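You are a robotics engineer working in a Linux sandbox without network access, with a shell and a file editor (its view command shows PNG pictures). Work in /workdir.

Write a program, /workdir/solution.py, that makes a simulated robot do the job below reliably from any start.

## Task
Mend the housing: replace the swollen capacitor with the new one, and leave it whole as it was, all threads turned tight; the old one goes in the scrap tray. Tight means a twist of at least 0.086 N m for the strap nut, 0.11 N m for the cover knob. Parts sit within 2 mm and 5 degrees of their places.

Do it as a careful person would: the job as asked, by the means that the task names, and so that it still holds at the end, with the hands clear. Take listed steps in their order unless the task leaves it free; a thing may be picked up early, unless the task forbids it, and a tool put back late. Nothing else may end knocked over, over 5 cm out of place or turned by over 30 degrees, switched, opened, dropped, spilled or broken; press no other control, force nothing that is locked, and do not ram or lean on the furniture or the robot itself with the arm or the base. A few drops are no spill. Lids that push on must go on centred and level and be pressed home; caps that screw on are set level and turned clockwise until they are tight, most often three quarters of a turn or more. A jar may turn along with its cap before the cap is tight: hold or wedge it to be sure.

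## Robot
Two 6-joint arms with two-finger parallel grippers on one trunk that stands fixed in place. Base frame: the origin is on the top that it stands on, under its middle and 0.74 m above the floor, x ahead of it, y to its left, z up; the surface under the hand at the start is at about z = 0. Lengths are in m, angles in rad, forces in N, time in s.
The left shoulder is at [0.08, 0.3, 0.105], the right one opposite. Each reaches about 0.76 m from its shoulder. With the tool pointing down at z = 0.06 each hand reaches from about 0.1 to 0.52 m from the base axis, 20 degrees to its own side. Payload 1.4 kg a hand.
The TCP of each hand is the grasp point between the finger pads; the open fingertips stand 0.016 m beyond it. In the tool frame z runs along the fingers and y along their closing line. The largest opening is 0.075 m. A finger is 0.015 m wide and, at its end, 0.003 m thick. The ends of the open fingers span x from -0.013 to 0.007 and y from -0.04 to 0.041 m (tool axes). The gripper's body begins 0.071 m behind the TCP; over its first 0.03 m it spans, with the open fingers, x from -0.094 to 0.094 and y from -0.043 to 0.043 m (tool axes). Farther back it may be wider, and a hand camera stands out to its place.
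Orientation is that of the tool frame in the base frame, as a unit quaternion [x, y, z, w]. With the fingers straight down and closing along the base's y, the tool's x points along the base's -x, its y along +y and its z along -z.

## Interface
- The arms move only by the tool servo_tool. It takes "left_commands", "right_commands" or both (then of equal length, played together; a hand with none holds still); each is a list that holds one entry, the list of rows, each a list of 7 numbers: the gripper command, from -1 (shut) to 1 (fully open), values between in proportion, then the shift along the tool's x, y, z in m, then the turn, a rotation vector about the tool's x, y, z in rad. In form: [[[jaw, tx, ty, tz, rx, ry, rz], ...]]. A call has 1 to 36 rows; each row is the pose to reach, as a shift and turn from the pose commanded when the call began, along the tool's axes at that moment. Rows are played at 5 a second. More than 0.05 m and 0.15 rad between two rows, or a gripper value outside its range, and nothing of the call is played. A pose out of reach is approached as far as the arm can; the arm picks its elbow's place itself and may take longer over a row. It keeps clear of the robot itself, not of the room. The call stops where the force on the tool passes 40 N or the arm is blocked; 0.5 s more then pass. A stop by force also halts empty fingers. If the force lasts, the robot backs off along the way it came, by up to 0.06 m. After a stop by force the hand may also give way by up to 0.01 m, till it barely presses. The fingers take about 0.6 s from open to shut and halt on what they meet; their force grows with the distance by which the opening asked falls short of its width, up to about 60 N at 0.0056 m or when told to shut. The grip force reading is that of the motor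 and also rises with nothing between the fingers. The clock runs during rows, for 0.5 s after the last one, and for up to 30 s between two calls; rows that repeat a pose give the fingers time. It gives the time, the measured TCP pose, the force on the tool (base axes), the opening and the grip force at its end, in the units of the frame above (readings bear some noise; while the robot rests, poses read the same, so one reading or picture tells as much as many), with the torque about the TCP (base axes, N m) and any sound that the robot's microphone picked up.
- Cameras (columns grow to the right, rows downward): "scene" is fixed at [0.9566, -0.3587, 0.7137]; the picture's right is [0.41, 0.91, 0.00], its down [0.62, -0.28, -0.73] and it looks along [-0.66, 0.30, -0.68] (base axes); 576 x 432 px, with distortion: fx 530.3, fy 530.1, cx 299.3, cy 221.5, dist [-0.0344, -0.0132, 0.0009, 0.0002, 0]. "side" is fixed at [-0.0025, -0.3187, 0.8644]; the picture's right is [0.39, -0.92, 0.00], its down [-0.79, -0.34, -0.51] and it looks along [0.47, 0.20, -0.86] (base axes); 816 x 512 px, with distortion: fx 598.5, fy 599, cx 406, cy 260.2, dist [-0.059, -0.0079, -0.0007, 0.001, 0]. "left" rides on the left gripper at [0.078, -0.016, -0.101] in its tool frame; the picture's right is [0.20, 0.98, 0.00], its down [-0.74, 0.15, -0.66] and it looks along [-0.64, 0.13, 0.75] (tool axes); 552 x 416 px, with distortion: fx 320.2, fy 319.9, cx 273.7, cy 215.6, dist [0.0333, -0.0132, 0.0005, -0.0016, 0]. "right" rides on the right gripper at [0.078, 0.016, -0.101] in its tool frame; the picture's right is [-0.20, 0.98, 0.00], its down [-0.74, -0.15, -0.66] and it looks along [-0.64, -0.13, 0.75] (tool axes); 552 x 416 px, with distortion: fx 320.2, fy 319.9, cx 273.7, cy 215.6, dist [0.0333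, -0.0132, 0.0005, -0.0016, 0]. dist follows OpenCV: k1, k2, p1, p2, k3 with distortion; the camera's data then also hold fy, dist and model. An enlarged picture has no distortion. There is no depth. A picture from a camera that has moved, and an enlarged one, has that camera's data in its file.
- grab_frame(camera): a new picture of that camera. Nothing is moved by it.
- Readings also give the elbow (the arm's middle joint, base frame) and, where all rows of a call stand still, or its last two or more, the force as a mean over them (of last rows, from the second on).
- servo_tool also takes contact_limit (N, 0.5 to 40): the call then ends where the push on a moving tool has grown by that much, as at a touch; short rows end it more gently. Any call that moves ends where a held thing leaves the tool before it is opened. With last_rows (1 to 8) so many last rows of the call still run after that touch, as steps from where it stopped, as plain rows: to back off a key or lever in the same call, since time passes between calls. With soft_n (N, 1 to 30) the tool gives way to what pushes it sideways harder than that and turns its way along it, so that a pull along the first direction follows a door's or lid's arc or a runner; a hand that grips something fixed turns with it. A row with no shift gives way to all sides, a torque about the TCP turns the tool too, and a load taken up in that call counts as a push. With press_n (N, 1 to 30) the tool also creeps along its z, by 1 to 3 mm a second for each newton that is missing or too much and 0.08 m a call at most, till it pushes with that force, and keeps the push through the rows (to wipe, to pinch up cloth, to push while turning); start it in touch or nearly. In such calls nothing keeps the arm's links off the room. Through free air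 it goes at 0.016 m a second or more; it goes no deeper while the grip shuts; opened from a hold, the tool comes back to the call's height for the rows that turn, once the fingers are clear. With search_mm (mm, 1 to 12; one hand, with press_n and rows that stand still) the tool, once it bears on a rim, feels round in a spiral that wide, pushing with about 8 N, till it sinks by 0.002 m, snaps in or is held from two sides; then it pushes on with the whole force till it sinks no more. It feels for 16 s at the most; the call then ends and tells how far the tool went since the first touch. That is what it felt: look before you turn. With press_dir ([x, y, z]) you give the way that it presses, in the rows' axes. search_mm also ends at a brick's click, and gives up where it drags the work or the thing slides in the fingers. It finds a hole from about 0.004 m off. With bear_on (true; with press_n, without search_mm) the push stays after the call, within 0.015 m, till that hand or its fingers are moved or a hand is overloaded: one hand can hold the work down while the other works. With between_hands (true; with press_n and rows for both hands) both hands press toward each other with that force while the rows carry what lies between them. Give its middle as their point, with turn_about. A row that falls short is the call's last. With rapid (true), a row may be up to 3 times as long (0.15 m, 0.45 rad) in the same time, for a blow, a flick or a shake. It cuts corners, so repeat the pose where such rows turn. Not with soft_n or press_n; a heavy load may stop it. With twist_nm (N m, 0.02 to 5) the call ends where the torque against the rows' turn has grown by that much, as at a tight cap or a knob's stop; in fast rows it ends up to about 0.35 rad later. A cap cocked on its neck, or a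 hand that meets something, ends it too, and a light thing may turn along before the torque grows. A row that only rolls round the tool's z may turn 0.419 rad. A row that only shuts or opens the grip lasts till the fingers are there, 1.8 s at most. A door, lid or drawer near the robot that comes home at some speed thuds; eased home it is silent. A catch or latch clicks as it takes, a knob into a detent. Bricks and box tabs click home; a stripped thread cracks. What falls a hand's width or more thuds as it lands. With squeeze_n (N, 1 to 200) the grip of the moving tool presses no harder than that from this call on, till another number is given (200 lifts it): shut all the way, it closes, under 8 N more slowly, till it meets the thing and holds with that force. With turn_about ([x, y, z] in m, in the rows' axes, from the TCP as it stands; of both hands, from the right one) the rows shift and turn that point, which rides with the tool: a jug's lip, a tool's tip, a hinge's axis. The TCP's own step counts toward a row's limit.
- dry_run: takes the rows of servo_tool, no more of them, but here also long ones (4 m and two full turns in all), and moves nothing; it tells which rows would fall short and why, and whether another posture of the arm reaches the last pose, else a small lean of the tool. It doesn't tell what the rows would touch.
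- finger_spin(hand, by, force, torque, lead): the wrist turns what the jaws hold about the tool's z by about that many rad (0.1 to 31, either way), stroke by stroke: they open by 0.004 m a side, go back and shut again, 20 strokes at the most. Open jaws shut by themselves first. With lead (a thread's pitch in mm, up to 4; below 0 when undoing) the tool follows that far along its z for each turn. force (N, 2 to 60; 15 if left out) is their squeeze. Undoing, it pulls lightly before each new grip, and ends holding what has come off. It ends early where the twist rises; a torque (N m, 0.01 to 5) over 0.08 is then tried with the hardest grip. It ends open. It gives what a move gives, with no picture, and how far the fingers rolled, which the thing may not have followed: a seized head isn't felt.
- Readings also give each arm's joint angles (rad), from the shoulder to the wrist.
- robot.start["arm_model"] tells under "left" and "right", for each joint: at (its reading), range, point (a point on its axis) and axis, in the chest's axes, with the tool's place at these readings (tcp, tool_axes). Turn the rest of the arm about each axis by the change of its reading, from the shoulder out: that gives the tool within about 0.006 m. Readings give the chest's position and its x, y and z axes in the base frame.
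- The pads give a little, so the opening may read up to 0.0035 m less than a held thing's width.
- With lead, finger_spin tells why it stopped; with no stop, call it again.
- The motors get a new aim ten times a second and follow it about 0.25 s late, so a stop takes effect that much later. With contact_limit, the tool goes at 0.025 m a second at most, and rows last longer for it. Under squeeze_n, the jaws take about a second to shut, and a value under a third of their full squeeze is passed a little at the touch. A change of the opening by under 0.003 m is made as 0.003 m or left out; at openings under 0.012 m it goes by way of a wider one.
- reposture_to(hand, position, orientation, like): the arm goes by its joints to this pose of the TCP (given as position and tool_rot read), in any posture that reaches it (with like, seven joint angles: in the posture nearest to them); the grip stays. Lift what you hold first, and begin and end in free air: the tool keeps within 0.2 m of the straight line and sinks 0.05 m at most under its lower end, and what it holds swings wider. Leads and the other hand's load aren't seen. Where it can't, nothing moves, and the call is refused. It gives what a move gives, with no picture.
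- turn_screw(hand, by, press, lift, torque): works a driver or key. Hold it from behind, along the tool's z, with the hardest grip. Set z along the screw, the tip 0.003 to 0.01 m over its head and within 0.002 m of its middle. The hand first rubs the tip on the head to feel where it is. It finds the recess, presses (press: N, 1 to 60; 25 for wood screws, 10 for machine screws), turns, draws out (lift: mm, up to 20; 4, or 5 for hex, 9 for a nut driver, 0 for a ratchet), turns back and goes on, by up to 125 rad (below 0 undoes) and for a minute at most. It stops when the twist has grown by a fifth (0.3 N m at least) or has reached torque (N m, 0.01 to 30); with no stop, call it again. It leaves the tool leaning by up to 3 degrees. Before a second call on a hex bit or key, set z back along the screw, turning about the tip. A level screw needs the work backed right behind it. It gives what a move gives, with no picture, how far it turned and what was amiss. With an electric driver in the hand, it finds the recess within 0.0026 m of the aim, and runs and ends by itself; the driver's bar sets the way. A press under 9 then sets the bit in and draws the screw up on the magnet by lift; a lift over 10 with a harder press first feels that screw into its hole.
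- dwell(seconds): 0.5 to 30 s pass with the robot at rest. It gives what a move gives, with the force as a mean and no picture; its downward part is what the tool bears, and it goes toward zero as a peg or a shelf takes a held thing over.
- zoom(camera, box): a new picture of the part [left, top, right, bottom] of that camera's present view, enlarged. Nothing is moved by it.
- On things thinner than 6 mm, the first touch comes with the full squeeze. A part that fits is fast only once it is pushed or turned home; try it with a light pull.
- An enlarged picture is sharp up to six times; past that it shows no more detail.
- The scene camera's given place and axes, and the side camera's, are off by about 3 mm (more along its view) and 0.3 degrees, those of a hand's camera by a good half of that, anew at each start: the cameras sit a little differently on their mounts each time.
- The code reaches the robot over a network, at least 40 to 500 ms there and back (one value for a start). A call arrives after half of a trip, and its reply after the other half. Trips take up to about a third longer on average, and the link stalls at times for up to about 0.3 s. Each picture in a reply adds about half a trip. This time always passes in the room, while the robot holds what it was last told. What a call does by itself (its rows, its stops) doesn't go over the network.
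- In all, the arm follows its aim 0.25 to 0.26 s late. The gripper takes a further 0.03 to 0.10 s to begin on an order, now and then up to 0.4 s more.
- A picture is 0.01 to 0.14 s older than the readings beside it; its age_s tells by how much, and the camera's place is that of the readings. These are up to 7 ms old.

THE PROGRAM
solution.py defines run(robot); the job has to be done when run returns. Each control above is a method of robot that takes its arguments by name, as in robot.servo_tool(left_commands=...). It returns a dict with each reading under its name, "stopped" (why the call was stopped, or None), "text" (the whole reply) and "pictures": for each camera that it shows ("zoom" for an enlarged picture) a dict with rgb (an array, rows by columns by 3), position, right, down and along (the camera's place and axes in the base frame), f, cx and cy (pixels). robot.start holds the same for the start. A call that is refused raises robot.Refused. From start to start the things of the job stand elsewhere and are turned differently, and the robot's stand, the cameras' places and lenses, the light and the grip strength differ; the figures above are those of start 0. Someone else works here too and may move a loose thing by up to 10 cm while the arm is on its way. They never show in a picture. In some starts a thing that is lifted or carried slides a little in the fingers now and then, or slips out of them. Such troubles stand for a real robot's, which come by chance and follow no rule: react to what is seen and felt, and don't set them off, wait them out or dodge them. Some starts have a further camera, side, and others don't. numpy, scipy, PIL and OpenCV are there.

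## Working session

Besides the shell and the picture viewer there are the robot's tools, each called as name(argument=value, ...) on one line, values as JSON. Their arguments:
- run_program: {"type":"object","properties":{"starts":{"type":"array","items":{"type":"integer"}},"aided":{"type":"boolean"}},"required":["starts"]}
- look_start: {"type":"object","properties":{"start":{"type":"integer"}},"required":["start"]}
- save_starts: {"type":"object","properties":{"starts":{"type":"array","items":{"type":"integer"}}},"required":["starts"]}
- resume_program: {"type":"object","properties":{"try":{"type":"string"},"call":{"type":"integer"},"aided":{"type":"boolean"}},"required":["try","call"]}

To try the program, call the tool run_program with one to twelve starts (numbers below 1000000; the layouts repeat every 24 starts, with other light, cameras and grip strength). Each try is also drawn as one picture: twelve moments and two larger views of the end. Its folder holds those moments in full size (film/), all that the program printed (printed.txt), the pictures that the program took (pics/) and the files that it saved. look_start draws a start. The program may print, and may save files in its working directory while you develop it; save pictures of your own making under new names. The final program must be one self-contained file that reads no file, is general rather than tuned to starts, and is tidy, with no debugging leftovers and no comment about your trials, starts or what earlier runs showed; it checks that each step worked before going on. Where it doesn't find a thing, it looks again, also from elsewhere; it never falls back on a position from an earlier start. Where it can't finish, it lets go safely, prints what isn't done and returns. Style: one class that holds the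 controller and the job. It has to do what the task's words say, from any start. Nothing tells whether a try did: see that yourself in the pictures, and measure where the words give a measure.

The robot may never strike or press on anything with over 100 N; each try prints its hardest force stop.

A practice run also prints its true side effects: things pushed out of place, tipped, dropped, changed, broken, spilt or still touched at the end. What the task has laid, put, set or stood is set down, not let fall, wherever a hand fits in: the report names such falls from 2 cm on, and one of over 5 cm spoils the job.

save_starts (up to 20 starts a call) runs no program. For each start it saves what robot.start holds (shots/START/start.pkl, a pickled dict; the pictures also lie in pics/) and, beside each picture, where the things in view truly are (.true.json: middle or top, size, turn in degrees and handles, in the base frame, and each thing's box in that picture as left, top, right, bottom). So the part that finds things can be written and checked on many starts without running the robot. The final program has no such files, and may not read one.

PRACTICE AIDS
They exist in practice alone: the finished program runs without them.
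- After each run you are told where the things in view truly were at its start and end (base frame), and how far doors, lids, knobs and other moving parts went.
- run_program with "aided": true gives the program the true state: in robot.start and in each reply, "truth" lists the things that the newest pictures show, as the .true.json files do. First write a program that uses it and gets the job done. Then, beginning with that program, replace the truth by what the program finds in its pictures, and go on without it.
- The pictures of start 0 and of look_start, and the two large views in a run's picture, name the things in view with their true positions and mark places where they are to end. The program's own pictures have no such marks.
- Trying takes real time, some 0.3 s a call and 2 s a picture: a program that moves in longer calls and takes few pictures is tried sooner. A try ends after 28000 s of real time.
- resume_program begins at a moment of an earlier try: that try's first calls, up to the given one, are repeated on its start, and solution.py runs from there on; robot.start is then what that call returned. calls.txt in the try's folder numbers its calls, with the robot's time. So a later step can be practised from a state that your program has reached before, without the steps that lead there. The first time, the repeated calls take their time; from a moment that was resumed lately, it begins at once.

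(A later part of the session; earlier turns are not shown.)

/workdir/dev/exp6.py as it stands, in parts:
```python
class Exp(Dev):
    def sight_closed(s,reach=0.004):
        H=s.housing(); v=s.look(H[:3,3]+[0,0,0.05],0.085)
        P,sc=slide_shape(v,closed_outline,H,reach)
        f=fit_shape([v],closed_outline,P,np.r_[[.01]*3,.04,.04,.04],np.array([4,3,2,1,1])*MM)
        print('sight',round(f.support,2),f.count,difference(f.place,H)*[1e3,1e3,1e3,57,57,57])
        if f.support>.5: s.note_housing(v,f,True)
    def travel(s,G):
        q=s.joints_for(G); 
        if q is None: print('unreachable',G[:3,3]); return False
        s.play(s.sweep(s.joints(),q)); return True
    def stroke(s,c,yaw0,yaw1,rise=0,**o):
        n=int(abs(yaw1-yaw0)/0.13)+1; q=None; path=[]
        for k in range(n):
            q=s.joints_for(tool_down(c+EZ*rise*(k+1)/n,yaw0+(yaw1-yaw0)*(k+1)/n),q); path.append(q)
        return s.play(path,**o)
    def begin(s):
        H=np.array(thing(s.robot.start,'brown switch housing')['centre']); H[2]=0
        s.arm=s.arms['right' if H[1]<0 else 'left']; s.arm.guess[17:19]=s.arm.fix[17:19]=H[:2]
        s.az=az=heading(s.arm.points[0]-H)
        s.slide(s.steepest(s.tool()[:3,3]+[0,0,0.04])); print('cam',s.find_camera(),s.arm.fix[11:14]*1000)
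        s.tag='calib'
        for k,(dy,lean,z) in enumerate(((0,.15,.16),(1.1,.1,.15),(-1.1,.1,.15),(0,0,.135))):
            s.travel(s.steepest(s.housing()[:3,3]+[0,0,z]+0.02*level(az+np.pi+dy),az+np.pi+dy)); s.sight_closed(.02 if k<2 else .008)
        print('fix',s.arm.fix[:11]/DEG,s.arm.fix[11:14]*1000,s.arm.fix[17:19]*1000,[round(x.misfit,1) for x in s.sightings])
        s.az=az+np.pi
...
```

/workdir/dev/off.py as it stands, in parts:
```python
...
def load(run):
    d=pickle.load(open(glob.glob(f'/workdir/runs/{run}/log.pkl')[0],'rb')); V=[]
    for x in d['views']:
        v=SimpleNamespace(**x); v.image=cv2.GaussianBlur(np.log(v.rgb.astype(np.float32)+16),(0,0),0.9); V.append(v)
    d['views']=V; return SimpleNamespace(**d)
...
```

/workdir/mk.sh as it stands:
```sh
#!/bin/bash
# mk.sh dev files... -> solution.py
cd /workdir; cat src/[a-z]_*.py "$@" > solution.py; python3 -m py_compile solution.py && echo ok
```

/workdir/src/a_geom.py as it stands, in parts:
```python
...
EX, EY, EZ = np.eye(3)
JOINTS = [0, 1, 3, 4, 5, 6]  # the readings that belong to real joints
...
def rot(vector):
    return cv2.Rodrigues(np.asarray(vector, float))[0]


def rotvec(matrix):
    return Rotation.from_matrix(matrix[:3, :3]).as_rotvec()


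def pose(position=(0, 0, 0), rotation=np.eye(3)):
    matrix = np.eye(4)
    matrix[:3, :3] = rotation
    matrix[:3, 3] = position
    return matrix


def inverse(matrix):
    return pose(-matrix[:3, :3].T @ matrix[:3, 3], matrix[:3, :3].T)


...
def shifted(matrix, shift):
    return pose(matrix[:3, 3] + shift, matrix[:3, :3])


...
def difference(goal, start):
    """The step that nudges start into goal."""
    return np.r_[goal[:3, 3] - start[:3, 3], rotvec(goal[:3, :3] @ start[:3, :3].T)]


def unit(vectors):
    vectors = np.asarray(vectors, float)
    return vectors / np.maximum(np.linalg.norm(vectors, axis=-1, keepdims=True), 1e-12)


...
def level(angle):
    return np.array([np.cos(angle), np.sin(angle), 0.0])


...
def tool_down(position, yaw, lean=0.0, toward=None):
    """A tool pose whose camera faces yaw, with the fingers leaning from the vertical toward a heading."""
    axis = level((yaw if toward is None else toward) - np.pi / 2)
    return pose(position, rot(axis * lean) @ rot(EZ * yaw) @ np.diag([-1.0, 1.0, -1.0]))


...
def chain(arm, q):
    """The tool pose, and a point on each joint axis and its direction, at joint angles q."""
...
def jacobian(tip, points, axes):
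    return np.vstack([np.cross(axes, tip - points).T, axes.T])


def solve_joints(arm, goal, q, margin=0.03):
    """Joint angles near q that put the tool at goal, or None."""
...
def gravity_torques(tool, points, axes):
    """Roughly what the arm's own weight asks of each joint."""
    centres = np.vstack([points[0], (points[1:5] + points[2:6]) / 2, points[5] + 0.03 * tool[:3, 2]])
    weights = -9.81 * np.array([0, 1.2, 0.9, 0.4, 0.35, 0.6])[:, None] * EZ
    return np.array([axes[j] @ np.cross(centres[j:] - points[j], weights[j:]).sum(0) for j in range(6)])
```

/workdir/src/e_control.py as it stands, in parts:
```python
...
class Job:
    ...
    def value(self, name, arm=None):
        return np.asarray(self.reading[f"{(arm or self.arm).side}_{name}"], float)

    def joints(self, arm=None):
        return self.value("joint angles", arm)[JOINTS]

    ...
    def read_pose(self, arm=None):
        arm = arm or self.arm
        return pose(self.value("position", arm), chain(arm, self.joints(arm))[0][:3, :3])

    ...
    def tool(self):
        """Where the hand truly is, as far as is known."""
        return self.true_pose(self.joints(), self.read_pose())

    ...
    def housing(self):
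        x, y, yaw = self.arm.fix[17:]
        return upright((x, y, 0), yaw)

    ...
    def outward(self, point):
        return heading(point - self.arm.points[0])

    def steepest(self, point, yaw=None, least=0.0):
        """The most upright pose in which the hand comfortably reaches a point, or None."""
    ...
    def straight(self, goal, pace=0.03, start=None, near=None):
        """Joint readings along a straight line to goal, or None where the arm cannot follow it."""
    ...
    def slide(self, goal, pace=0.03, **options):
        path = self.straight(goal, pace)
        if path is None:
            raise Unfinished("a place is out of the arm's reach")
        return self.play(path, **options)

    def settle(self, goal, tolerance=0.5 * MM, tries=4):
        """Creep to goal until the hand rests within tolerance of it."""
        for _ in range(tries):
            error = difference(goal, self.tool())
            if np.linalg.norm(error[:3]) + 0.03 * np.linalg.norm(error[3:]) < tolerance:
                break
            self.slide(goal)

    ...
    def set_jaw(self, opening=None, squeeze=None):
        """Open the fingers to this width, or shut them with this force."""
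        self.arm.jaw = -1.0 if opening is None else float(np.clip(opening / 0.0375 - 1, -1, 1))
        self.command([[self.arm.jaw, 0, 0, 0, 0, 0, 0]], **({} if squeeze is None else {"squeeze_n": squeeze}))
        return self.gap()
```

View /workdir/tmp/a.png

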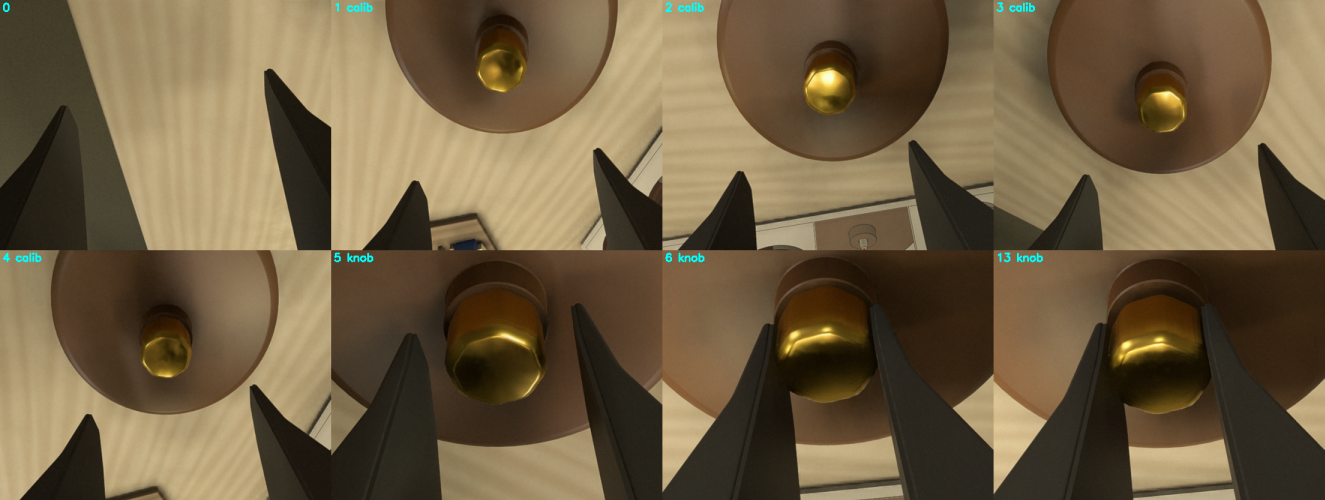

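```bash
cd /workdir && cat > dev/mix.py <<'E'


# ---- development only
import pickle, time
np.set_printoptions(precision=2, suppress=True, linewidth=170)
def thing(r,name):
    for t in r.get('truth') or []:
        if t['name']==name: return t
class Proxy:
    def __init__(s,robot): s.r=robot; s.start=robot.start; s.Refused=robot.Refused; s.n=0
    def __getattr__(s,k):
        f=getattr(s.r,k)
        def g(**a):
            s.n+=1; return f(**a)
        return g
def slim(v): return {k:x for k,x in vars(v).items() if k not in('image','slopes')}
class Dev(Job):
    def __init__(s,robot,resume=None):
        s.views=[]; s.calls=[]; s.truth={}; s.tag=''; robot=Proxy(robot); s.t0=time.time()
        if resume:
            d=pickle.load(open('/workdir/runs/%s.ck'%resume,'rb')); robot.start=d.pop('start'); robot.n=d.pop('n'); vars(s).update(d); s.robot=robot
        else: super().__init__(robot)
    def checkpoint(s,name):
        d={k:v for k,v in vars(s).items() if k not in('robot','views','calls','t0')}
        pickle.dump(dict(d,start=s.robot.start,n=s.robot.n),open(name+'.ck','wb')); print('CHECKPOINT',name,'call',s.robot.n,'t',s.reading['t'],'real %.0f'%(time.time()-s.t0))
    def look(s,*a,**k):
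        v=super().look(*a,**k); v.tag=s.tag; v.n=len(s.views); v.t=s.reading['t']; v.housing=s.housing(); s.views.append(v); return v
    def command(s,rows,**o):
        r=super().command(rows,**o)
        s.calls.append(dict(n=s.robot.n,rows=rows,o=o,tag=s.tag,tool=s.tool(),housing=s.housing(),rd={k:v for k,v in s.reading.items() if k not in('pictures',)}))
        return r
    def peek(s,*names,cam='scene'):
        r=s.robot.grab_frame(camera=cam)
        for t in r.get('truth') or []: s.truth[t['name']]=t
        for n in names:
            t=thing(r,n); print('   truth',n,t and (t['centre'],t['yaw'],t['tilt']))
        return r
    def show(s,tag=''):
        r=s.reading;h=s.arm.side; T=inverse(s.housing())@s.tool()
        print(tag,'t',r['t'],'p',T[:3,3]*1000,'F',r[h+'_wrist_force'],'Tq',r[h+'_wrist_torque'],'gap',r[h+'_finger_gap'],r[h+'_grip_force'],r['stopped'] or '',[l for l in r['text'].split('\n') if not l.startswith(('left_','right_','chest','t:','right joints','left joints','stopped'))] or '')
    def save(s):
        pickle.dump(dict(views=[slim(v) for v in s.views],calls=s.calls,arm=s.arm,sightings=s.sightings,truth=s.truth),open('log.pkl','wb'))
E
python3 - <<'E'
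s=open('/workdir/dev/exp6.py').read()
s=s[:s.index('def run')].replace("+0.02*level(az+np.pi+dy)","-0.02*level(az+np.pi+dy)").replace("(0,0,.135)","(0,0,.14)")
open('/workdir/dev/exp6b.py','w').write(s)
E
cat > dev/exp7.py <<'E'
def run(robot):
    s=Exp(robot)
    try:
        s.begin(); az=s.az; H=s.housing()[:3,3]; c=H+[0,0,0.108]
        s.set_jaw(0.036); s.tag='knob'; A=1.6
        s.travel(tool_down(c+[0,0,.025],az-A)); s.slide(tool_down(c,az-A),.01); s.settle(tool_down(c,az-A))
        for i in range(20):
            s.set_jaw(squeeze=20); rise=1.25e-3*2*A/2/np.pi
            s.stroke(c,az-A,az+A,rise); c=c+EZ*rise; z0=s.tool()[2,3]
            if i>6:
                s.slide(shifted(s.tool(),[0,0,.006]),.002); s.show('pull %d'%i); s.peek('cover knob')
                if s.tool()[2,3]>z0+.003:
                    s.slide(shifted(s.tool(),[0,0,.012]),.004); s.show('lift'); s.peek('cover knob'); s.look(c,.03); break
                s.slide(tool_down(c,az+A))
            s.set_jaw(0.036)
            s.stroke(c,az+A,az-A); s.settle(tool_down(c,az-A),tries=1)
        s.checkpoint('knoboff')
        s.stroke(s.tool()[:3,3],az+A,az); s.look(c,.04)
        p=np.array([0.25,-0.2,0.05]); s.slide(tool_down(p+[0,0,.085],s.outward(p))); s.slide(tool_down(p,s.outward(p))); p[2]=0.0195; s.slide(tool_down(p,s.outward(p)),.005); s.show('down'); s.look(p,.03); s.set_jaw(.04); s.look(p,.03); s.slide(tool_down(p+[0,0,.115],s.outward(p))); s.peek('cover knob')
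        s.tag='cover'; s.set_jaw(.05); c=H+[0,0,.0955]; L=.25
        s.travel(tool_down(c+[0,0,.04]-.02*level(az),az,L)); s.sight_closed(); s.look(c,.02); c=s.housing()[:3,3]+[0,0,.0955]
        s.slide(tool_down(c+[0,0,.02],az,L)); s.slide(tool_down(c,az,L),.01); s.settle(tool_down(c,az,L)); s.look(c,.03); s.set_jaw(squeeze=30); s.show('cover')
        s.slide(tool_down(c+[0,0,.03],az,L),.005); s.show('cover up'); s.look(); s.peek('housing cover'); s.slide(tool_down(c+[0,0,.092],az,L),.01); s.show('cover up'); s.peek('housing cover'); s.look()
        p=np.array([.53,-.2,.0955+.092]); 
        for k in range(8):
            if s.straight(tool_down(p,s.outward(p),L)) is not None: break
            p[2]-=.002; p[0]-=.004
        print(p)
        s.slide(tool_down(p,s.outward(p),L)); p[2]=.0955-.016+.01; s.slide(tool_down(p,s.outward(p),L)); p[2]-=.011; s.slide(tool_down(p,s.outward(p),L),.003); s.show('set'); s.set_jaw(.075); s.peek('housing cover'); s.slide(tool_down(p+[0,0,.07],s.outward(p),L))
        s.checkpoint('open')
        s.tag='in'
        for dy in (0,1.,1.9,-1.,-1.9):
            for back,z in ((.03,.135),(.07,.1)):
                G=s.steepest(H+[0,0,.14]-back*level(az+dy),az+dy)
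                if G is None: continue
                s.travel(G); s.slide(shifted(G,[0,0,z-.14])); s.look(H+[0,0,.04],.08); s.slide(G)
        r=s.peek()
        for t in s.truth.values(): print(t)
    finally: s.save()
E
./mk.sh dev/mix.py dev/exp6b.py dev/exp7.py
```

```text
ok
```

run_program(starts=[16], aided=true)

```text
start 16: the program crashed; ended at 403 s after 225 calls; force stops 1, the hardest at 40 N; side effects: none; picture: runs/012_start16/film.png
truly, at the start (base frame, m): brown switch housing middle [0.376, -0.137, 0.049], turned -17.0 degrees; housing cover middle [0.376, -0.137, 0.052], turned -17.0 degrees; new capacitor middle [0.67, -0.077, 0.021], turned 40.0 degrees; cover knob middle [0.376, -0.137, 0.097], turned -17.0 degrees; scrap top [0.13, -0.075, 0.004], turned -9.0 degrees; switch housing leaflet middle [0.406, 0.135, 0.133], turned 8.0 degrees; scrap tray middle [0.13, -0.075, 0.015], turned -9.0 degrees; spares board middle [0.692, -0.102, 0.01], turned 36.0 degrees
truly, at the end (base frame, m): brown switch housing middle [0.375, -0.137, 0.111], turned -17.0 degrees; housing cover middle [0.374, -0.137, 0.122], turned -17.0 degrees; new capacitor middle [0.67, -0.077, 0.021], turned 40.0 degrees; cover knob middle [0.374, -0.138, 0.167], turned 17.0 degrees; scrap top [0.13, -0.075, 0.004], turned -9.0 degrees; switch housing leaflet middle [0.406, 0.135, 0.133], turned 8.0 degrees; scrap tray middle [0.13, -0.075, 0.015], turned -9.0 degrees; spares board middle [0.692, -0.102, 0.01], turned 36.0 degrees
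.0238 16.0  ['stops so far: 1, the hardest at 40 N']
   truth cover knob ([0.376, -0.137, 0.101], 17.0, 0)
pull 16 t 309.1 p [  1.05  -2.26 119.45] F [-4.9, -2.2, -5.6] Tq [0.06, -0.09, -0.04] gap 0.0238 16.3  ['stops so far: 1, the hardest at 40 N']
   truth cover knob ([0.376, -0.137, 0.102], -163.0, 0)
pull 17 t 327.3 p [  0.69  -2.36 120.22] F [-1.6, -1.7, -3.0] Tq [0.09, -0.09, -0.03] gap 0.0238 15.9  ['stops so far: 1, the hardest at 40 N']
   truth cover knob ([0.376, -0.137, 0.103], 17.0, 0)
pull 18 t 345.6 p [  1.37  -2.25 120.63] F [-1.0, -0.8, -4.8] Tq [0.04, -0.1, -0.03] gap 0.0238 16.4  ['stops so far: 1, the hardest at 40 N']
   truth cover knob ([0.376, -0.137, 0.103], -163.0, 0)
pull 19 t 364.1 p [  1.2   -2.51 121.23] F [-2.8, -1.8, -5.9] Tq [0.1, -0.14, -0.08] gap 0.0238 16.2  ['stops so far: 1, the hardest at 40 N']
   truth cover knob ([0.376, -0.137, 0.104], 17.0, 0)
CHECKPOINT knoboff call 196 t 372.9 real 199
down t 385.6 p [ -22.85 -138.53   27.68] F [-1.2, -0.9, 9.6] Tq [0.23, -0.97, -0.05] gap 0.0358 0.1  ['stops so far: 1, the hardest at 40 N']
   truth cover knob ([0.376, -0.137, 0.104], 17.0, 0)
sight 0.94 130 [0.06 1.98 0.71 0.31 0.64 0.  ]
cover t 398.0 p [ 0.   -1.54 95.81] F [1.6, -0.1, -0.1] Tq [-0.01, 0.08, 0.0] gap 0.0274 26.3  ['stops so far: 1, the hardest at 40 N']
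cover up t 399.8 p [ -0.1   -1.87 104.07] F [-2.5, -0.8, -14.1] Tq [0.05, -0.11, 0.01] gap 0.0274 27.1  ['stops so far: 1, the hardest at 40 N']
   truth housing cover ([0.376, -0.137, 0.059], -17.0, 0)
cover up t 402.3 p [ -0.51  -3.11 172.07] F [-2.4, -1.1, -19.1] Tq [0.07, -0.02, -0.01] gap 0.0274 27.2  ['stops so far: 1, the hardest at 40 N']
   truth housing cover ([0.374, -0.137, 0.122], -17.0, 1)
[ 0.5  -0.2   0.17]
Traceback (most recent call last):
  File "solution.py", line 702, in run
    s.slide(tool_down(p,s.outward(p),L)); p[2]=.0955-.016+.01; s.slide(tool_down(p,s.outward(p),L)); p[2]-=.011; s.slide(tool_down(p,s.outward(p),L),.003); s.show('set'); s.set_jaw(.075); s.peek('housing cover'); s.slide(tool_down(p+[0,0,.07],s.outward(p),L))
    ~~~~~~~^^^^^^^^^^^^^^^^^^^^^^^^^^^^^
  File "solution.py", line 582, in slide
    raise Unfinished("a place is out of the arm's reach")
<run_path>.Unfinished: a place is out of the arm's reach
```

```bash
cd /workdir && head -32 runs/012_start16/printed.txt | cut -c1-200; cat > tmp/c.py <<'E'
exec(open('dev/off.py').read())
d=pickle.load(open(glob.glob(f'runs/{sys.argv[1]}/log.pkl')[0],'rb')); h=d['arm'].side; a,b=int(sys.argv[2]),int(sys.argv[3])
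for c in d['calls']:
    if a<=c['n']<=b:
        r=c['rd']; T=inverse(c['housing'])@c['tool']
        print(c['n'],c['tag'],r['t'],len(c['rows']),c['o'] or '','p',(T[:3,3]*1000).round(1),'q',np.array(r[h+'_joint angles'])[JOINTS],'F',r[h+'_wrist_force'],'T',r[h+'_wrist_torque'],r[h+'_finger_gap'],r['stopped'] or '')
E
python3 tmp/c.py 012_start16 100 150
```

```text
cam True [-1.45 -0.23  1.42]
sight 0.95 149 [-3.48  1.03 -4.99  0.67  1.12 -0.  ]
sight 0.98 162 [-2.95  1.1  -0.61  0.05 -0.07  0.  ]
sight 0.9 183 [ 2.23 -1.89 -0.22  0.44  0.25  0.  ]
sight 0.95 172 [-0.36  1.04  0.36 -0.17  0.09 -0.  ]
fix [ 0.55 -0.57 -0.48  0.31  1.07 -1.58  0.05  0.12  0.3   1.11 -0.19] [-1.04 -0.41  1.41] [ 374.65 -138.47] [np.float64(4.6), np.float64(3.6), np.float64(8.3), np.float64(1.4)]
pull 7 t 144.6 p [  1.85  -2.43 114.34] F [-2.0, 0.1, -1.5] Tq [-0.01, -0.01, -0.05] gap 0.0243 15.8  
   truth cover knob ([0.376, -0.137, 0.102], -7.0, 0)
pull 8 t 163.1 p [  1.61  -2.06 115.83] F [-1.9, -1.8, -0.7] Tq [0.03, -0.08, -0.06] gap 0.0244 16.0  
   truth cover knob ([0.376, -0.137, 0.103], 176.0, 0)
pull 9 t 181.4 p [  1.03  -1.98 116.46] F [-0.7, -2.8, -1.0] Tq [0.07, -0.08, -0.02] gap 0.0244 16.0  
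   truth cover knob ([0.376, -0.137, 0.103], -2.0, 0)
pull 10 t 199.4 p [  1.57  -2.26 115.94] F [-2.4, -1.2, -3.8] Tq [0.07, -0.14, -0.02] gap 0.0244 16.2  
   truth cover knob ([0.376, -0.137, 0.104], -178.0, 0)
pull 11 t 217.7 p [  2.19  -2.46 118.44] F [-1.5, -0.9, -2.6] Tq [0.04, -0.01, 0.01] gap 0.0244 17.1  
   truth cover knob ([0.377, -0.137, 0.107], 6.0, 0)
pull 12 t 235.8 p [  1.95  -1.92 119.24] F [-1.0, -0.6, -0.6] Tq [0.0, 0.01, 0.0] gap 0.0238 16.4  
   truth cover knob ([0.377, -0.137, 0.107], -161.0, 0)
pull 13 t 254.1 p [  2.12  -1.71 119.75] F [-1.3, -1.0, -1.6] Tq [0.0, 0.01, -0.01] gap 0.0241 16.5  
   truth cover knob ([0.377, -0.137, 0.107], 22.0, 0)
pull 14 t 272.5 p [  0.89  -1.52 120.03] F [-0.5, -0.3, -2.1] Tq [0.01, 0.02, -0.03] gap 0.0244 16.3  
   truth cover knob ([0.377, -0.137, 0.107], -152.0, 0)
pull 15 t 290.6 p [  0.96  -1.63 120.04] F [1.7, 1.9, 0.6] Tq [-0.03, -0.08, -0.06] gap 0.0238 16.0  ['stops so far: 1, the hardest at 40 N']
   truth cover knob ([0.376, -0.137, 0.101], 17.0, 0)
pull 16 t 309.1 p [  1.05  -2.26 119.45] F [-4.9, -2.2, -5.6] Tq [0.06, -0.09, -0.04] gap 0.0238 16.3  ['stops so far: 1, the hardest at 40 N']
   truth cover knob ([0.376, -0.137, 0.102], -163.0, 0)
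pull 17 t 327.3 p [  0.69  -2.36 120.22] F [-1.6, -1.7, -3.0] Tq [0.09, -0.09, -0.03] gap 0.0238 15.9  ['stops so far: 1, the hardest at 40 N']
   truth cover knob ([0.376, -0.137, 0.103], 17.0, 0)
pull 18 t 345.6 p [  1.37  -2.25 120.63] F [-1.0, -0.8, -4.8] Tq [0.04, -0.1, -0.03] gap 0.0238 16.4  ['stops so far: 1, the hardest at 40 N']
   truth cover knob ([0.376, -0.137, 0.103], -163.0, 0)
pull 19 t 364.1 p [  1.2   -2.51 121.23] F [-2.8, -1.8, -5.9] Tq [0.1, -0.14, -0.08] gap 0.0238 16.2  ['stops so far: 1, the hardest at 40 N']
   truth cover knob ([0.376, -0.137, 0.104], 17.0, 0)
100 knob 199.4 4  p [  1.6  -2.3 115.9] q [ 0.59  0.32  1.49  1.33  1.55 -1.46] F [-2.4, -1.2, -3.8] T [0.07, -0.14, -0.02] 0.0244 
102 knob 200.3 1  p [  1.1  -1.8 115.8] q [ 0.59  0.33  1.49  1.33  1.55 -1.46] F [-2.2, -2.1, -1.8] T [0.14, -0.13, 0.03] 0.0244 
103 knob 201.3 1  p [  1.7  -1.3 116.4] q [ 0.59  0.33  1.49  1.33  1.56 -1.46] F [-0.7, 0.6, -1.2] T [0.02, 0.01, -0.02] 0.0355 
104 knob 206.3 22  p [ -2.7   3.9 118. ] q [0.36 0.39 1.4  1.34 1.55 1.12] F [2.5, 1.0, 0.3] T [-0.05, 0.05, 0.05] 0.0355 
105 knob 207.7 4  p [ -2.3   0.5 115.7] q [0.34 0.33 1.49 1.33 1.55 1.5 ] F [3.2, 0.9, 1.4] T [0.02, 0.0, 0.02] 0.0355 
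106 knob 208.4 1  p [ -1.2   0.3 115.4] q [0.34 0.32 1.49 1.32 1.55 1.5 ] F [0.7, 0.6, 0.0] T [0.02, 0.03, 0.01] 0.0355 
107 knob 210.0 1 {'squeeze_n': 20} p [  0.    1.2 115.7] q [0.34 0.32 1.49 1.32 1.55 1.51] F [1.4, 0.9, 0.3] T [-0.02, 0.03, 0.02] 0.0244 
108 knob 215.0 22  p [  1.   -2.  116.4] q [ 0.57  0.39  1.39  1.36  1.54 -1.07] F [-0.4, 1.1, 0.9] T [0.08, -0.19, -0.04] 0.0244 
109 knob 216.4 4  p [  1.8  -1.6 116.5] q [ 0.58  0.32  1.49  1.33  1.55 -1.46] F [4.0, 2.4, 3.5] T [-0.04, 0.02, -0.03] 0.0244 
110 knob 217.7 4  p [  2.2  -2.5 118.4] q [ 0.58  0.32  1.48  1.34  1.55 -1.46] F [-1.5, -0.9, -2.6] T [0.04, -0.01, 0.01] 0.0244 
112 knob 218.6 1  p [  1.8   0.3 118.4] q [ 0.59  0.32  1.48  1.33  1.55 -1.46] F [-0.2, -0.7, -0.5] T [0.03, 0.05, 0.01] 0.0244 
113 knob 219.6 1  p [  1.5   0.3 118.6] q [ 0.59  0.32  1.48  1.33  1.55 -1.46] F [-0.9, -0.9, -0.6] T [0.02, 0.03, -0.01] 0.0364 
114 knob 224.6 22  p [ -2.1   2.9 114. ] q [0.36 0.4  1.39 1.35 1.56 1.13] F [-2.5, -0.6, -0.9] T [0.05, 0.01, 0.05] 0.0364 
115 knob 225.9 3  p [ -3.   -0.5 116.2] q [0.35 0.32 1.49 1.33 1.55 1.5 ] F [-3.2, -1.0, -0.8] T [0.04, -0.01, 0.05] 0.0364 
116 knob 226.7 1  p [ -0.6  -0.1 116.6] q [0.34 0.32 1.49 1.32 1.55 1.5 ] F [-3.1, -0.7, -0.9] T [0.03, -0.04, 0.0] 0.0364 
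117 knob 228.3 1 {'squeeze_n': 20} p [  0.7   0.9 116.8] q [0.34 0.32 1.49 1.32 1.55 1.51] F [0.9, 1.2, 1.1] T [-0.01, 0.05, -0.04] 0.024 
118 knob 233.3 22  p [  1.8  -1.8 116.9] q [ 0.57  0.39  1.39  1.36  1.54 -1.07] F [1.0, 2.7, 3.3] T [-0.01, -0.06, -0.06] 0.0238 
119 knob 234.4 3  p [  1.6  -1.7 116.9] q [ 0.59  0.33  1.48  1.34  1.55 -1.45] F [0.5, 1.3, 2.0] T [-0.01, -0.03, -0.05] 0.0238 
120 knob 235.8 4  p [  1.9  -1.9 119.2] q [ 0.59  0.33  1.48  1.35  1.55 -1.45] F [-1.0, -0.6, -0.6] T [0.0, 0.01, 0.0] 0.0238 
122 knob 236.7 1  p [  0.5  -1.3 117.4] q [ 0.59  0.33  1.48  1.34  1.55 -1.45] F [0.0, -2.2, -1.9] T [0.01, 0.05, -0.02] 0.024 
123 knob 237.6 1  p [  0.8   0.5 117.5] q [ 0.59  0.32  1.48  1.33  1.56 -1.45] F [0.6, 0.6, 0.6] T [-0.01, 0.05, -0.02] 0.036 
124 knob 242.7 22  p [ -2.8   2.  115.3] q [0.36 0.4  1.39 1.35 1.55 1.11] F [0.1, 1.4, 1.2] T [0.01, 0.02, 0.05] 0.036 
125 knob 244.0 4  p [ -2.7   0.4 117.4] q [0.34 0.32 1.49 1.32 1.55 1.5 ] F [4.8, 1.4, 1.4] T [-0.03, 0.01, 0.02] 0.036 
126 knob 244.8 1  p [ -0.2   0.1 117.2] q [0.34 0.32 1.49 1.32 1.55 1.51] F [3.1, 1.5, 0.6] T [-0.02, 0.05, 0.01] 0.036 
127 knob 246.3 1 {'squeeze_n': 20} p [  0.5   1.1 117.1] q [0.34 0.32 1.49 1.32 1.55 1.51] F [-0.3, -0.8, 0.2] T [-0.01, -0.04, 0.0] 0.0241 
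128 knob 251.4 22  p [  1.7  -2.  117.5] q [ 0.56  0.41  1.36  1.37  1.54 -0.95] F [2.0, 1.7, 2.6] T [-0.01, -0.01, -0.02] 0.0241 
129 knob 252.7 4  p [  3.1  -1.7 117.7] q [ 0.58  0.32  1.49  1.33  1.55 -1.45] F [3.2, 3.1, 2.5] T [-0.03, -0.01, -0.08] 0.0241 
130 knob 254.1 4  p [  2.1  -1.7 119.7] q [ 0.59  0.32  1.48  1.34  1.55 -1.45] F [-1.3, -1.0, -1.6] T [0.0, 0.01, -0.01] 0.0241 
132 knob 255.0 1  p [  1.1  -1.4 117.5] q [ 0.59  0.33  1.48  1.35  1.55 -1.45] F [-2.7, -2.8, -3.1] T [0.01, -0.02, -0.02] 0.0241 
133 knob 255.9 1  p [  0.3  -1.2 118. ] q [ 0.59  0.33  1.48  1.35  1.55 -1.45] F [-0.8, 0.1, -1.7] T [-0.02, 0.01, -0.02] 0.0362 
134 knob 260.9 22  p [ -3.1   3.5 116.6] q [0.36 0.39 1.39 1.35 1.55 1.12] F [3.7, 2.3, 2.2] T [-0.03, 0.06, 0.07] 0.0362 
135 knob 262.3 4  p [ -3.   -0.2 117.4] q [0.34 0.33 1.48 1.33 1.55 1.5 ] F [4.6, 1.4, 1.1] T [-0.02, 0.01, 0.02] 0.0362 
136 knob 263.1 1  p [  0.5   0.2 117.6] q [0.34 0.32 1.48 1.33 1.55 1.5 ] F [3.4, 1.1, 1.1] T [0.0, 0.04, 0.01] 0.0362 
137 knob 264.7 1 {'squeeze_n': 20} p [  1.1   0.8 117.2] q [0.34 0.32 1.49 1.33 1.55 1.5 ] F [-3.0, -0.8, -0.6] T [0.01, 0.05, 0.01] 0.0244 
138 knob 269.7 22  p [  1.4  -1.5 117.7] q [ 0.57  0.39  1.39  1.36  1.54 -1.07] F [1.6, 2.3, 2.4] T [0.01, -0.09, -0.04] 0.0244 
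139 knob 271.1 4  p [  0.8  -1.5 117.6] q [ 0.59  0.33  1.48  1.34  1.55 -1.45] F [-0.4, 0.7, 3.6] T [0.07, -0.04, -0.04] 0.0244 
140 knob 272.5 4  p [  0.9  -1.5 120. ] q [ 0.59  0.33  1.47  1.35  1.55 -1.45] F [-0.5, -0.3, -2.1] T [0.01, 0.02, -0.03] 0.0244 
142 knob 273.4 1  p [  1.7   2.2 120.2] q [ 0.59  0.33  1.47  1.33  1.56 -1.45] F [1.4, 1.1, -0.3] T [0.02, 0.02, -0.03] 0.0244 
143 knob 274.3 1  p [  1.9   1.8 119.6] q [ 0.59  0.33  1.48  1.33  1.56 -1.46] F [-0.1, 0.6, 0.0] T [0.0, 0.02, 0.03] 0.0364 
144 knob 279.3 22  p [ -1.8   0.4 118.2] q [0.36 0.39 1.39 1.36 1.56 1.12] F [-2.5, -1.9, -0.4] T [0.02, -0.01, 0.06] 0.0364 
145 knob 280.7 4  p [ -2.2   0.7 118. ] q [0.35 0.32 1.48 1.33 1.56 1.51] F [2.4, 0.7, 1.2] T [0.01, 0.02, 0.06] 0.0364 
146 knob 281.4 1  p [ -0.2  -0.8 117.1] q [0.34 0.32 1.49 1.33 1.55 1.5 ] F [1.8, 2.5, 1.8] T [-0.02, 0.06, -0.04] 0.0364 
147 knob 282.9 1 {'squeeze_n': 20} p [ -0.7   1.5 119.2] q [0.34 0.32 1.49 1.32 1.54 1.5 ] F [0.3, 0.3, -0.3] T [0.01, 0.0, 0.02] 0.0238 stopped in row 1 (right hand): the force on the tool passed its limit at 40 N (the readings are from after the stop); the commanded pose is now the measured one
148 knob 288.0 22  p [  1.4  -1.7 119.9] q [ 0.57  0.39  1.38  1.37  1.54 -1.07] F [0.9, 1.7, 2.7] T [0.0, -0.15, -0.07] 0.0238 
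149 knob 289.3 4  p [  1.4  -1.6 119.7] q [ 0.59  0.33  1.47  1.35  1.55 -1.45] F [0.1, 0.7, 2.7] T [0.07, -0.15, -0.04] 0.0238 
150 knob 290.6 3  p [  1.   -1.6 120. ] q [ 0.58  0.33  1.47  1.35  1.55 -1.45] F [1.7, 1.9, 0.6] T [-0.03, -0.08, -0.06] 0.0238 
```

View /workdir/runs/012_start16/film.png

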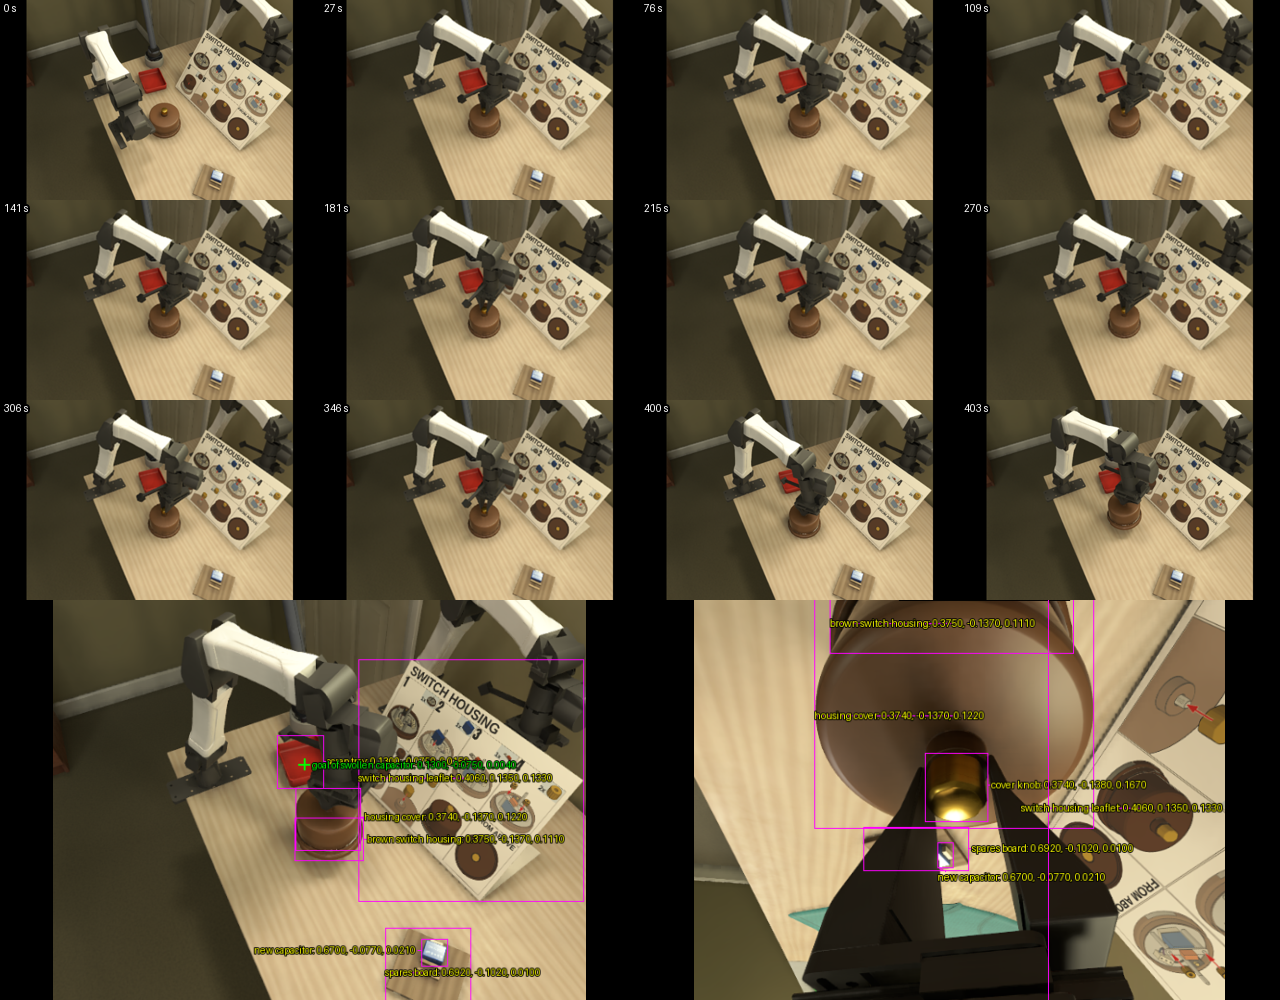

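```bash
cd /workdir && cat > tmp/w1.py <<'E'
exec(open('dev/off.py').read())
from scipy.optimize import least_squares
d=pickle.load(open(f'runs/{sys.argv[1]}/log.pkl','rb')); arm=d['arm']; h=arm.side
st=pickle.load(open('shots/16/start.pkl','rb'))
def rp(r):
    q=np.array(r[h+'_joint angles'])[JOINTS]; return pose(r[h+'_position'],chain(arm,q)[0][:3,:3]),q
C=rp(st)[0]; R=[]; qp=rp(st)[1]
for c in d['calls']:
    r=c['rd']; M,q=rp(r)
    if r['stopped']: break
    row=c['rows'][-1]; C=C@pose(row[1:4],rot(row[4:]))
    t,P,A=chain(arm,q); Jm=jacobian(t[:3,3],P,A)
    s=np.linalg.solve(Jm,difference(C,M)); tau=Jm.T@np.r_[r[h+'_wrist_force'],r[h+'_wrist_torque']]
    R.append(np.r_[c['n'],s*1000,tau,gravity_torques(t,P,A),(q-qp)*1000]); qp=q
    if c['n']<45: print(c['n'],len(c['rows']),'E',(difference(C,M)*1000).round(1),'s',(s*1000).round(0),'tau',tau.round(2))
R=np.array(R)
for j in range(6):
    X=np.c_[R[:,7+j],np.ones(len(R))]; b=np.linalg.lstsq(X,R[:,1+j],rcond=None)[0]; print(j,b,(R[:,1+j]-X@b).std(),R[:,1+j].std(),R[:,7+j].std())
E
python3 tmp/w1.py 012_start16
```

```text
1 2 E [-0.1 -1.   5.2 -4.8 -5.6  2.2] s [ -0.  -2. -20.  16.   5.  -3.] tau [-0.14 -0.52 -1.3  -0.94  0.04  0.01]
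3 4 E [ 0.7 -0.5  0.1  3.  -5.8  2.6] s [-2. -5.  6. -8. -0. -5.] tau [ 0.27  0.31  0.83  0.61 -0.13 -0.02]
5 9 E [-1.1  1.9 -1.7 -0.3 10.  10.8] s [ 4.  6. -2.  4. -5. -6.] tau [ 0.   -0.2   0.69  0.81 -0.05  0.18]
7 17 E [ 0.7 -1.2  0.  -1.   3.6 -5.1] s [-4.  4. -5.  5. -1.  1.] tau [-0.27 -0.62 -1.33 -0.84 -0.05  0.11]
9 9 E [ 1.4  1.7 -0.1  2.5 -3.   6. ] s [ 3.  5. -8. -1. -1. -3.] tau [-0.19  0.36  1.59  1.33  0.08  0.03]
11 1 E [ 1.2  1.6 -0.3  2.6 -0.7  6. ] s [ 2.  6. -8.  0. -2. -4.] tau [ 0.07  0.28  0.45  0.22 -0.04  0.03]
12 13 E [ 0.4  0.3  2.6  1.3 -8.8 -6.4] s [ 1. -7. -1. -1.  2.  7.] tau [-0.11 -0.31 -0.72 -0.45 -0.01  0.03]
13 3 E [ 0.8 -0.3  0.8  0.2 -5.5 -3.5] s [-1. -3.  1. -3.  2.  3.] tau [ 0.03 -0.11 -0.59 -0.47 -0.07  0.09]
14 1 E [ 1.3 -0.5  1.6  0.1 -5.  -2.6] s [-2. -1. -6.  2.  2.  1.] tau [-0.14 -0.22 -0.45 -0.24 -0.02  0.03]
15 1 E [ 0.9 -0.9  0.8  1.1  1.3 -1.8] s [-4.  3. -6.  5. -1. -2.] tau [-0.3  -0.03 -0.72 -0.68  0.06  0.13]
16 1 E [ 0.2 -0.3 -0.1 -0.1  7.8  0.1] s [-2.  7. -9.  9. -2. -2.] tau [ 0.02  0.04 -0.24 -0.24 -0.05  0.06]
17 1 E [ 0.8 -0.1 -0.4  1.1  4.5  2. ] s [-2.  7. -7.  4. -3. -4.] tau [ 0.17  0.56  1.39  0.88  0.09 -0.2 ]
18 1 E [-1.2  0.4 -0.7 -2.1  7.6  4. ] s [ 2.  4. -3.  6. -1. -2.] tau [ 0.52 -0.1   1.03  0.95 -0.11 -0.12]
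19 22 E [ 0.4 -0.6 -1.7 -7.5 -4.2 13.9] s [  3.  -1.  10.  -8.   9. -11.] tau [ 0.8  -1.19 -1.99 -1.03 -0.09 -0.08]
20 3 E [  2.5  -1.1  -2.5 -11.1  -5.9   9.7] s [ -1.   6.   4.  -9.  12. -10.] tau [ 0.47 -1.26 -1.79 -0.86 -0.13 -0.07]
21 1 E [  2.   -1.   -2.1 -10.6  -6.6   4.7] s [ 0.  4.  5. -9. 12. -4.] tau [-0.04 -0.47 -0.41 -0.01  0.03  0.01]
22 22 E [ 0.6 -1.4  2.   4.2 -3.  -9.8] s [-6. -6.  0.  1. -3.  4.] tau [ 0.03  0.17 -0.01 -0.14  0.02 -0.03]
23 4 E [ 1.1 -0.5  1.2  3.4 -0.5 -7.4] s [-4.  0. -5.  3. -3.  4.] tau [-0.32 -0.35 -1.47 -1.13  0.09  0.18]
24 1 E [ 1.5  0.7  0.8  3.2  0.1 -7.5] s [-1.  4. -8.  3. -3.  6.] tau [ 0.26 -0.11  0.09  0.19 -0.17  0.01]
25 1 E [-0.1 -0.1 -0.1  1.6  4.7 -3.5] s [-2.  2. -2.  4. -3.  2.] tau [ 0.43 -0.25  0.89  0.93 -0.07 -0.21]
26 22 E [ 1.8 -1.3 -2.1 -8.7 -3.3 10.3] s [ -1.   4.   4.  -6.   9. -11.] tau [ 0.26 -0.91 -1.81 -1.02 -0.02 -0.15]
27 4 E [  3.6  -1.7  -3.8 -12.  -14.5  12.2] s [ -1.   1.  16. -22.  18. -13.] tau [ 0.21 -0.5   0.01  0.18 -0.07  0.13]
28 1 E [ 2.5  0.2 -0.4 -4.9 -7.1  4.2] s [ 0.  5. -4. -4.  8. -4.] tau [-0.28 -0.12  0.24  0.33  0.09  0.03]
29 22 E [  1.1  -0.1   1.1   1.   -2.4 -12.4] s [-2. -1. -3.  1. -0. 11.] tau [ 0.24 -0.1  -0.55 -0.44 -0.13  0.03]
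30 4 E [ 0.5 -0.4  1.3  3.7 -0.9 -9.9] s [-3. -3. -1.  1. -3.  7.] tau [-0.04  0.08 -0.09 -0.13  0.02 -0.  ]
31 1 E [ 0.  -0.7  1.9  3.5 -0.4 -5.1] s [-3. -3. -2.  4. -3.  2.] tau [-0.2  -0.68 -1.68 -1.1  -0.02  0.16]
32 1 E [-0.7 -1.2  0.9  0.   3.5 -1.1] s [-3. -1. -2.  6. -1. -2.] tau [ 0.04 -0.17 -0.52 -0.41 -0.07  0.03]
33 22 E [ 1.4 -1.8  0.4 -7.6 -4.9  7.8] s [-2. -0. -0.  0.  9. -9.] tau [ 0.3  -0.38 -1.55 -1.12 -0.07 -0.18]
34 3 E [  3.   -1.5  -0.1 -10.9 -16.1  13.7] s [  0.  -2.   6. -11.  18. -13.] tau [ 0.52 -0.73 -0.76 -0.3  -0.14  0.06]
35 1 E [  2.5  -1.9   0.  -10.9 -12.5  11.7] s [ -1.  -2.   5.  -7.  16. -12.] tau [ 0.01 -0.22 -0.68 -0.46 -0.02 -0.04]
36 22 E [  0.9   0.2   0.9   1.2  -4.3 -14.6] s [-1. -3.  0. -2.  0. 14.] tau [ 0.02 -0.37 -0.87 -0.6  -0.07  0.06]
37 4 E [-0.1 -0.3  1.   4.2  2.5 -7.9] s [-3. -1. -1.  4. -5.  5.] tau [ 0.12 -0.05 -1.21 -1.08 -0.11  0.17]
38 1 E [ 0.7 -0.2  1.   6.  -2.8 -1. ] s [-4. -2.  0. -2. -5. -2.] tau [ 0.04 -0.23 -1.25 -1.01 -0.16  0.23]
39 1 E [-1.  -1.   1.3  0.5  7.  -1. ] s [-3.  1. -6. 11. -3. -2.] tau [ 0.39 -0.05  0.4   0.39 -0.09 -0.05]
40 22 E [ 0.9 -0.9  1.2 -8.8 -2.5  9.8] s [ 1.  2. -6.  7.  9. -9.] tau [ 0.46 -0.44 -0.84 -0.54 -0.1  -0.01]
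41 3 E [ 2.9 -1.3  1.  -4.6 -8.7 10.7] s [ -3.   1.  -3.  -2.   9. -14.] tau [ 0.12 -0.85 -1.2  -0.61  0.01 -0.05]
42 1 E [ 1.7 -0.3  1.7 -1.  -5.1 12.7] s [ -1.  -1.  -5.   2.   4. -14.] tau [-0.08 -0.38 -0.72 -0.41  0.1  -0.08]
43 22 E [ 0.4 -0.5  1.9  1.8 -3.5 -8.6] s [-2. -5. -1.  2. -0.  6.] tau [ 0.21  0.48  1.22  0.85  0.05 -0.16]
44 4 E [ 0.4 -1.2  0.8  4.8 -2.9 -8.9] s [-5. -6.  6. -4. -4.  4.] tau [-0.31 -0.28 -0.89 -0.65  0.06  0.07]
0 [ 0.79 -0.88] 2.274168097965298 2.2837016963383063 0.26279075164699117
1 [-0.62  0.35] 4.001191240327667 4.011772615274707 0.4678515539013149
2 [-2.85 -3.72] 5.839488513015394 6.370257182281969 0.8941250634873348
3 [ 0.4  -0.19] 6.6080291025800575 6.612438028375901 0.6058819808129129
4 [1.5 3. ] 6.3022167227040855 6.304436651093581 0.11172595709204501
5 [ 7.57 -1.98] 6.983392725117677 7.0302268253224645 0.10696028883567928
```

```bash
cd /workdir && cat > dev/exp8.py <<'E'
def run(robot):
    s=Exp(robot); rng=np.random.default_rng(0); L=[]
    H=np.array(thing(s.robot.start,'brown switch housing')['centre']); H[2]=0
    s.arm=s.arms['right' if H[1]<0 else 'left']; h=s.arm.side; s.arm.fix[:]=0
    aim=[s.read_pose()]
    def cmd(Ms,tag,**o):
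        I=inverse(aim[0]); s.command([[s.arm.jaw,*(I@M)[:3,3].tolist(),*rotvec(I@M).tolist()] for M in Ms],**o); aim[0]=Ms[-1]
        if s.reading['stopped']: aim[0]=s.read_pose(); print(s.reading['stopped'])
        L.append(dict(tag=tag,aim=aim[0],read=s.read_pose(),q=s.joints(),t=s.reading['t'],F=s.value('wrist_force'),T=s.value('wrist_torque')))
    def wait(tag,t=.5):
        s.reading=s.robot.dwell(seconds=t)
        L.append(dict(tag=tag,aim=aim[0],read=s.read_pose(),q=s.joints(),t=s.reading['t'],F=s.value('wrist_force'),T=s.value('wrist_torque')))
    G=tool_down(s.read_pose()[:3,3]+[-.03,0,0],0)
    cmd([G],'go')
    for i in range(8):
        cmd([shifted(G,rng.uniform(-1,1,3)*.012)],'big')
        for k in range(3): wait('bigwait')
        wait('bigwait',2)
    for i in range(8):
        cmd([G],'back'); wait('backwait',1.5)
        d=unit(rng.normal(size=3))*.0004
        for k in range(6): cmd([shifted(G,d*(k+1))]*3,'small')
    for i in range(8):
        P=shifted(G,rng.uniform(-1,1,3)*.012); q=solve_joints(s.arm,P,s.joints())
        cmd([chain(s.arm,q+a*(-1)**k*np.array([.4,.5,.7,1,1,1]))[0] for k,a in enumerate(np.linspace(.03,0,9))],'dither'); wait('ditherwait',1)
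    pickle.dump(dict(L=L,arm=s.arm),open('fine.pkl','wb'))
E
./mk.sh dev/mix.py dev/exp6b.py dev/exp8.py
```

```text
ok
```

run_program(starts=[17,4], aided=true)

```text
start 17: the program ran to its end; ended at 164 s after 121 calls; force stops 0; side effects: none; picture: runs/013_start17/film.png
truly, at the start (base frame, m): brown switch housing middle [0.378, -0.184, 0.049], turned 69.0 degrees; housing cover middle [0.378, -0.184, 0.052], turned 69.0 degrees; new capacitor middle [0.696, -0.151, 0.013], turned -2.0 degrees; cover knob middle [0.378, -0.184, 0.097], turned 69.0 degrees; scrap top [0.145, -0.111, 0.004], turned 4.0 degrees; switch housing leaflet middle [0.461, 0.14, 0.133], turned -11.0 degrees; scrap tray middle [0.145, -0.111, 0.015], turned 4.0 degrees; spares board middle [0.705, -0.075, 0.01], turned 0.0 degrees
truly, at the end (base frame, m): brown switch housing middle [0.378, -0.184, 0.049], turned 69.0 degrees; housing cover middle [0.378, -0.184, 0.052], turned 69.0 degrees; new capacitor middle [0.696, -0.151, 0.013], turned -2.0 degrees; cover knob middle [0.378, -0.184, 0.097], turned 69.0 degrees; scrap top [0.145, -0.111, 0.004], turned 4.0 degrees; switch housing leaflet middle [0.461, 0.14, 0.133], turned -11.0 degrees; scrap tray middle [0.145, -0.111, 0.015], turned 4.0 degrees; spares board middle [0.705, -0.075, 0.01], turned 0.0 degrees

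start 4: the program ran to its end; ended at 169 s after 121 calls; force stops 0; side effects: none; picture: runs/013_start4/film.png
truly, at the start (base frame, m): brown switch housing middle [0.337, 0.157, 0.049], turned -173.0 degrees; housing cover middle [0.337, 0.157, 0.052], turned -173.0 degrees; new capacitor middle [0.192, 0.096, 0.021], turned -38.0 degrees; cover knob middle [0.337, 0.157, 0.097], turned -173.0 degrees; scrap top [0.648, 0.101, 0.004], turned -180.0 degrees; switch housing leaflet middle [0.464, -0.147, 0.133], turned 168.0 degrees; spares board middle [0.147, 0.115, 0.01], turned -168.0 degrees; scrap tray middle [0.648, 0.101, 0.015], turned -180.0 degrees
truly, at the end (base frame, m): brown switch housing middle [0.337, 0.157, 0.049], turned -173.0 degrees; housing cover middle [0.337, 0.157, 0.052], turned -173.0 degrees; new capacitor middle [0.192, 0.096, 0.021], turned -38.0 degrees; cover knob middle [0.337, 0.157, 0.097], turned -173.0 degrees; scrap top [0.648, 0.101, 0.004], turned -180.0 degrees; switch housing leaflet middle [0.464, -0.147, 0.133], turned 168.0 degrees; spares board middle [0.147, 0.115, 0.01], turned -168.0 degrees; scrap tray middle [0.648, 0.101, 0.015], turned -180.0 degrees
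```

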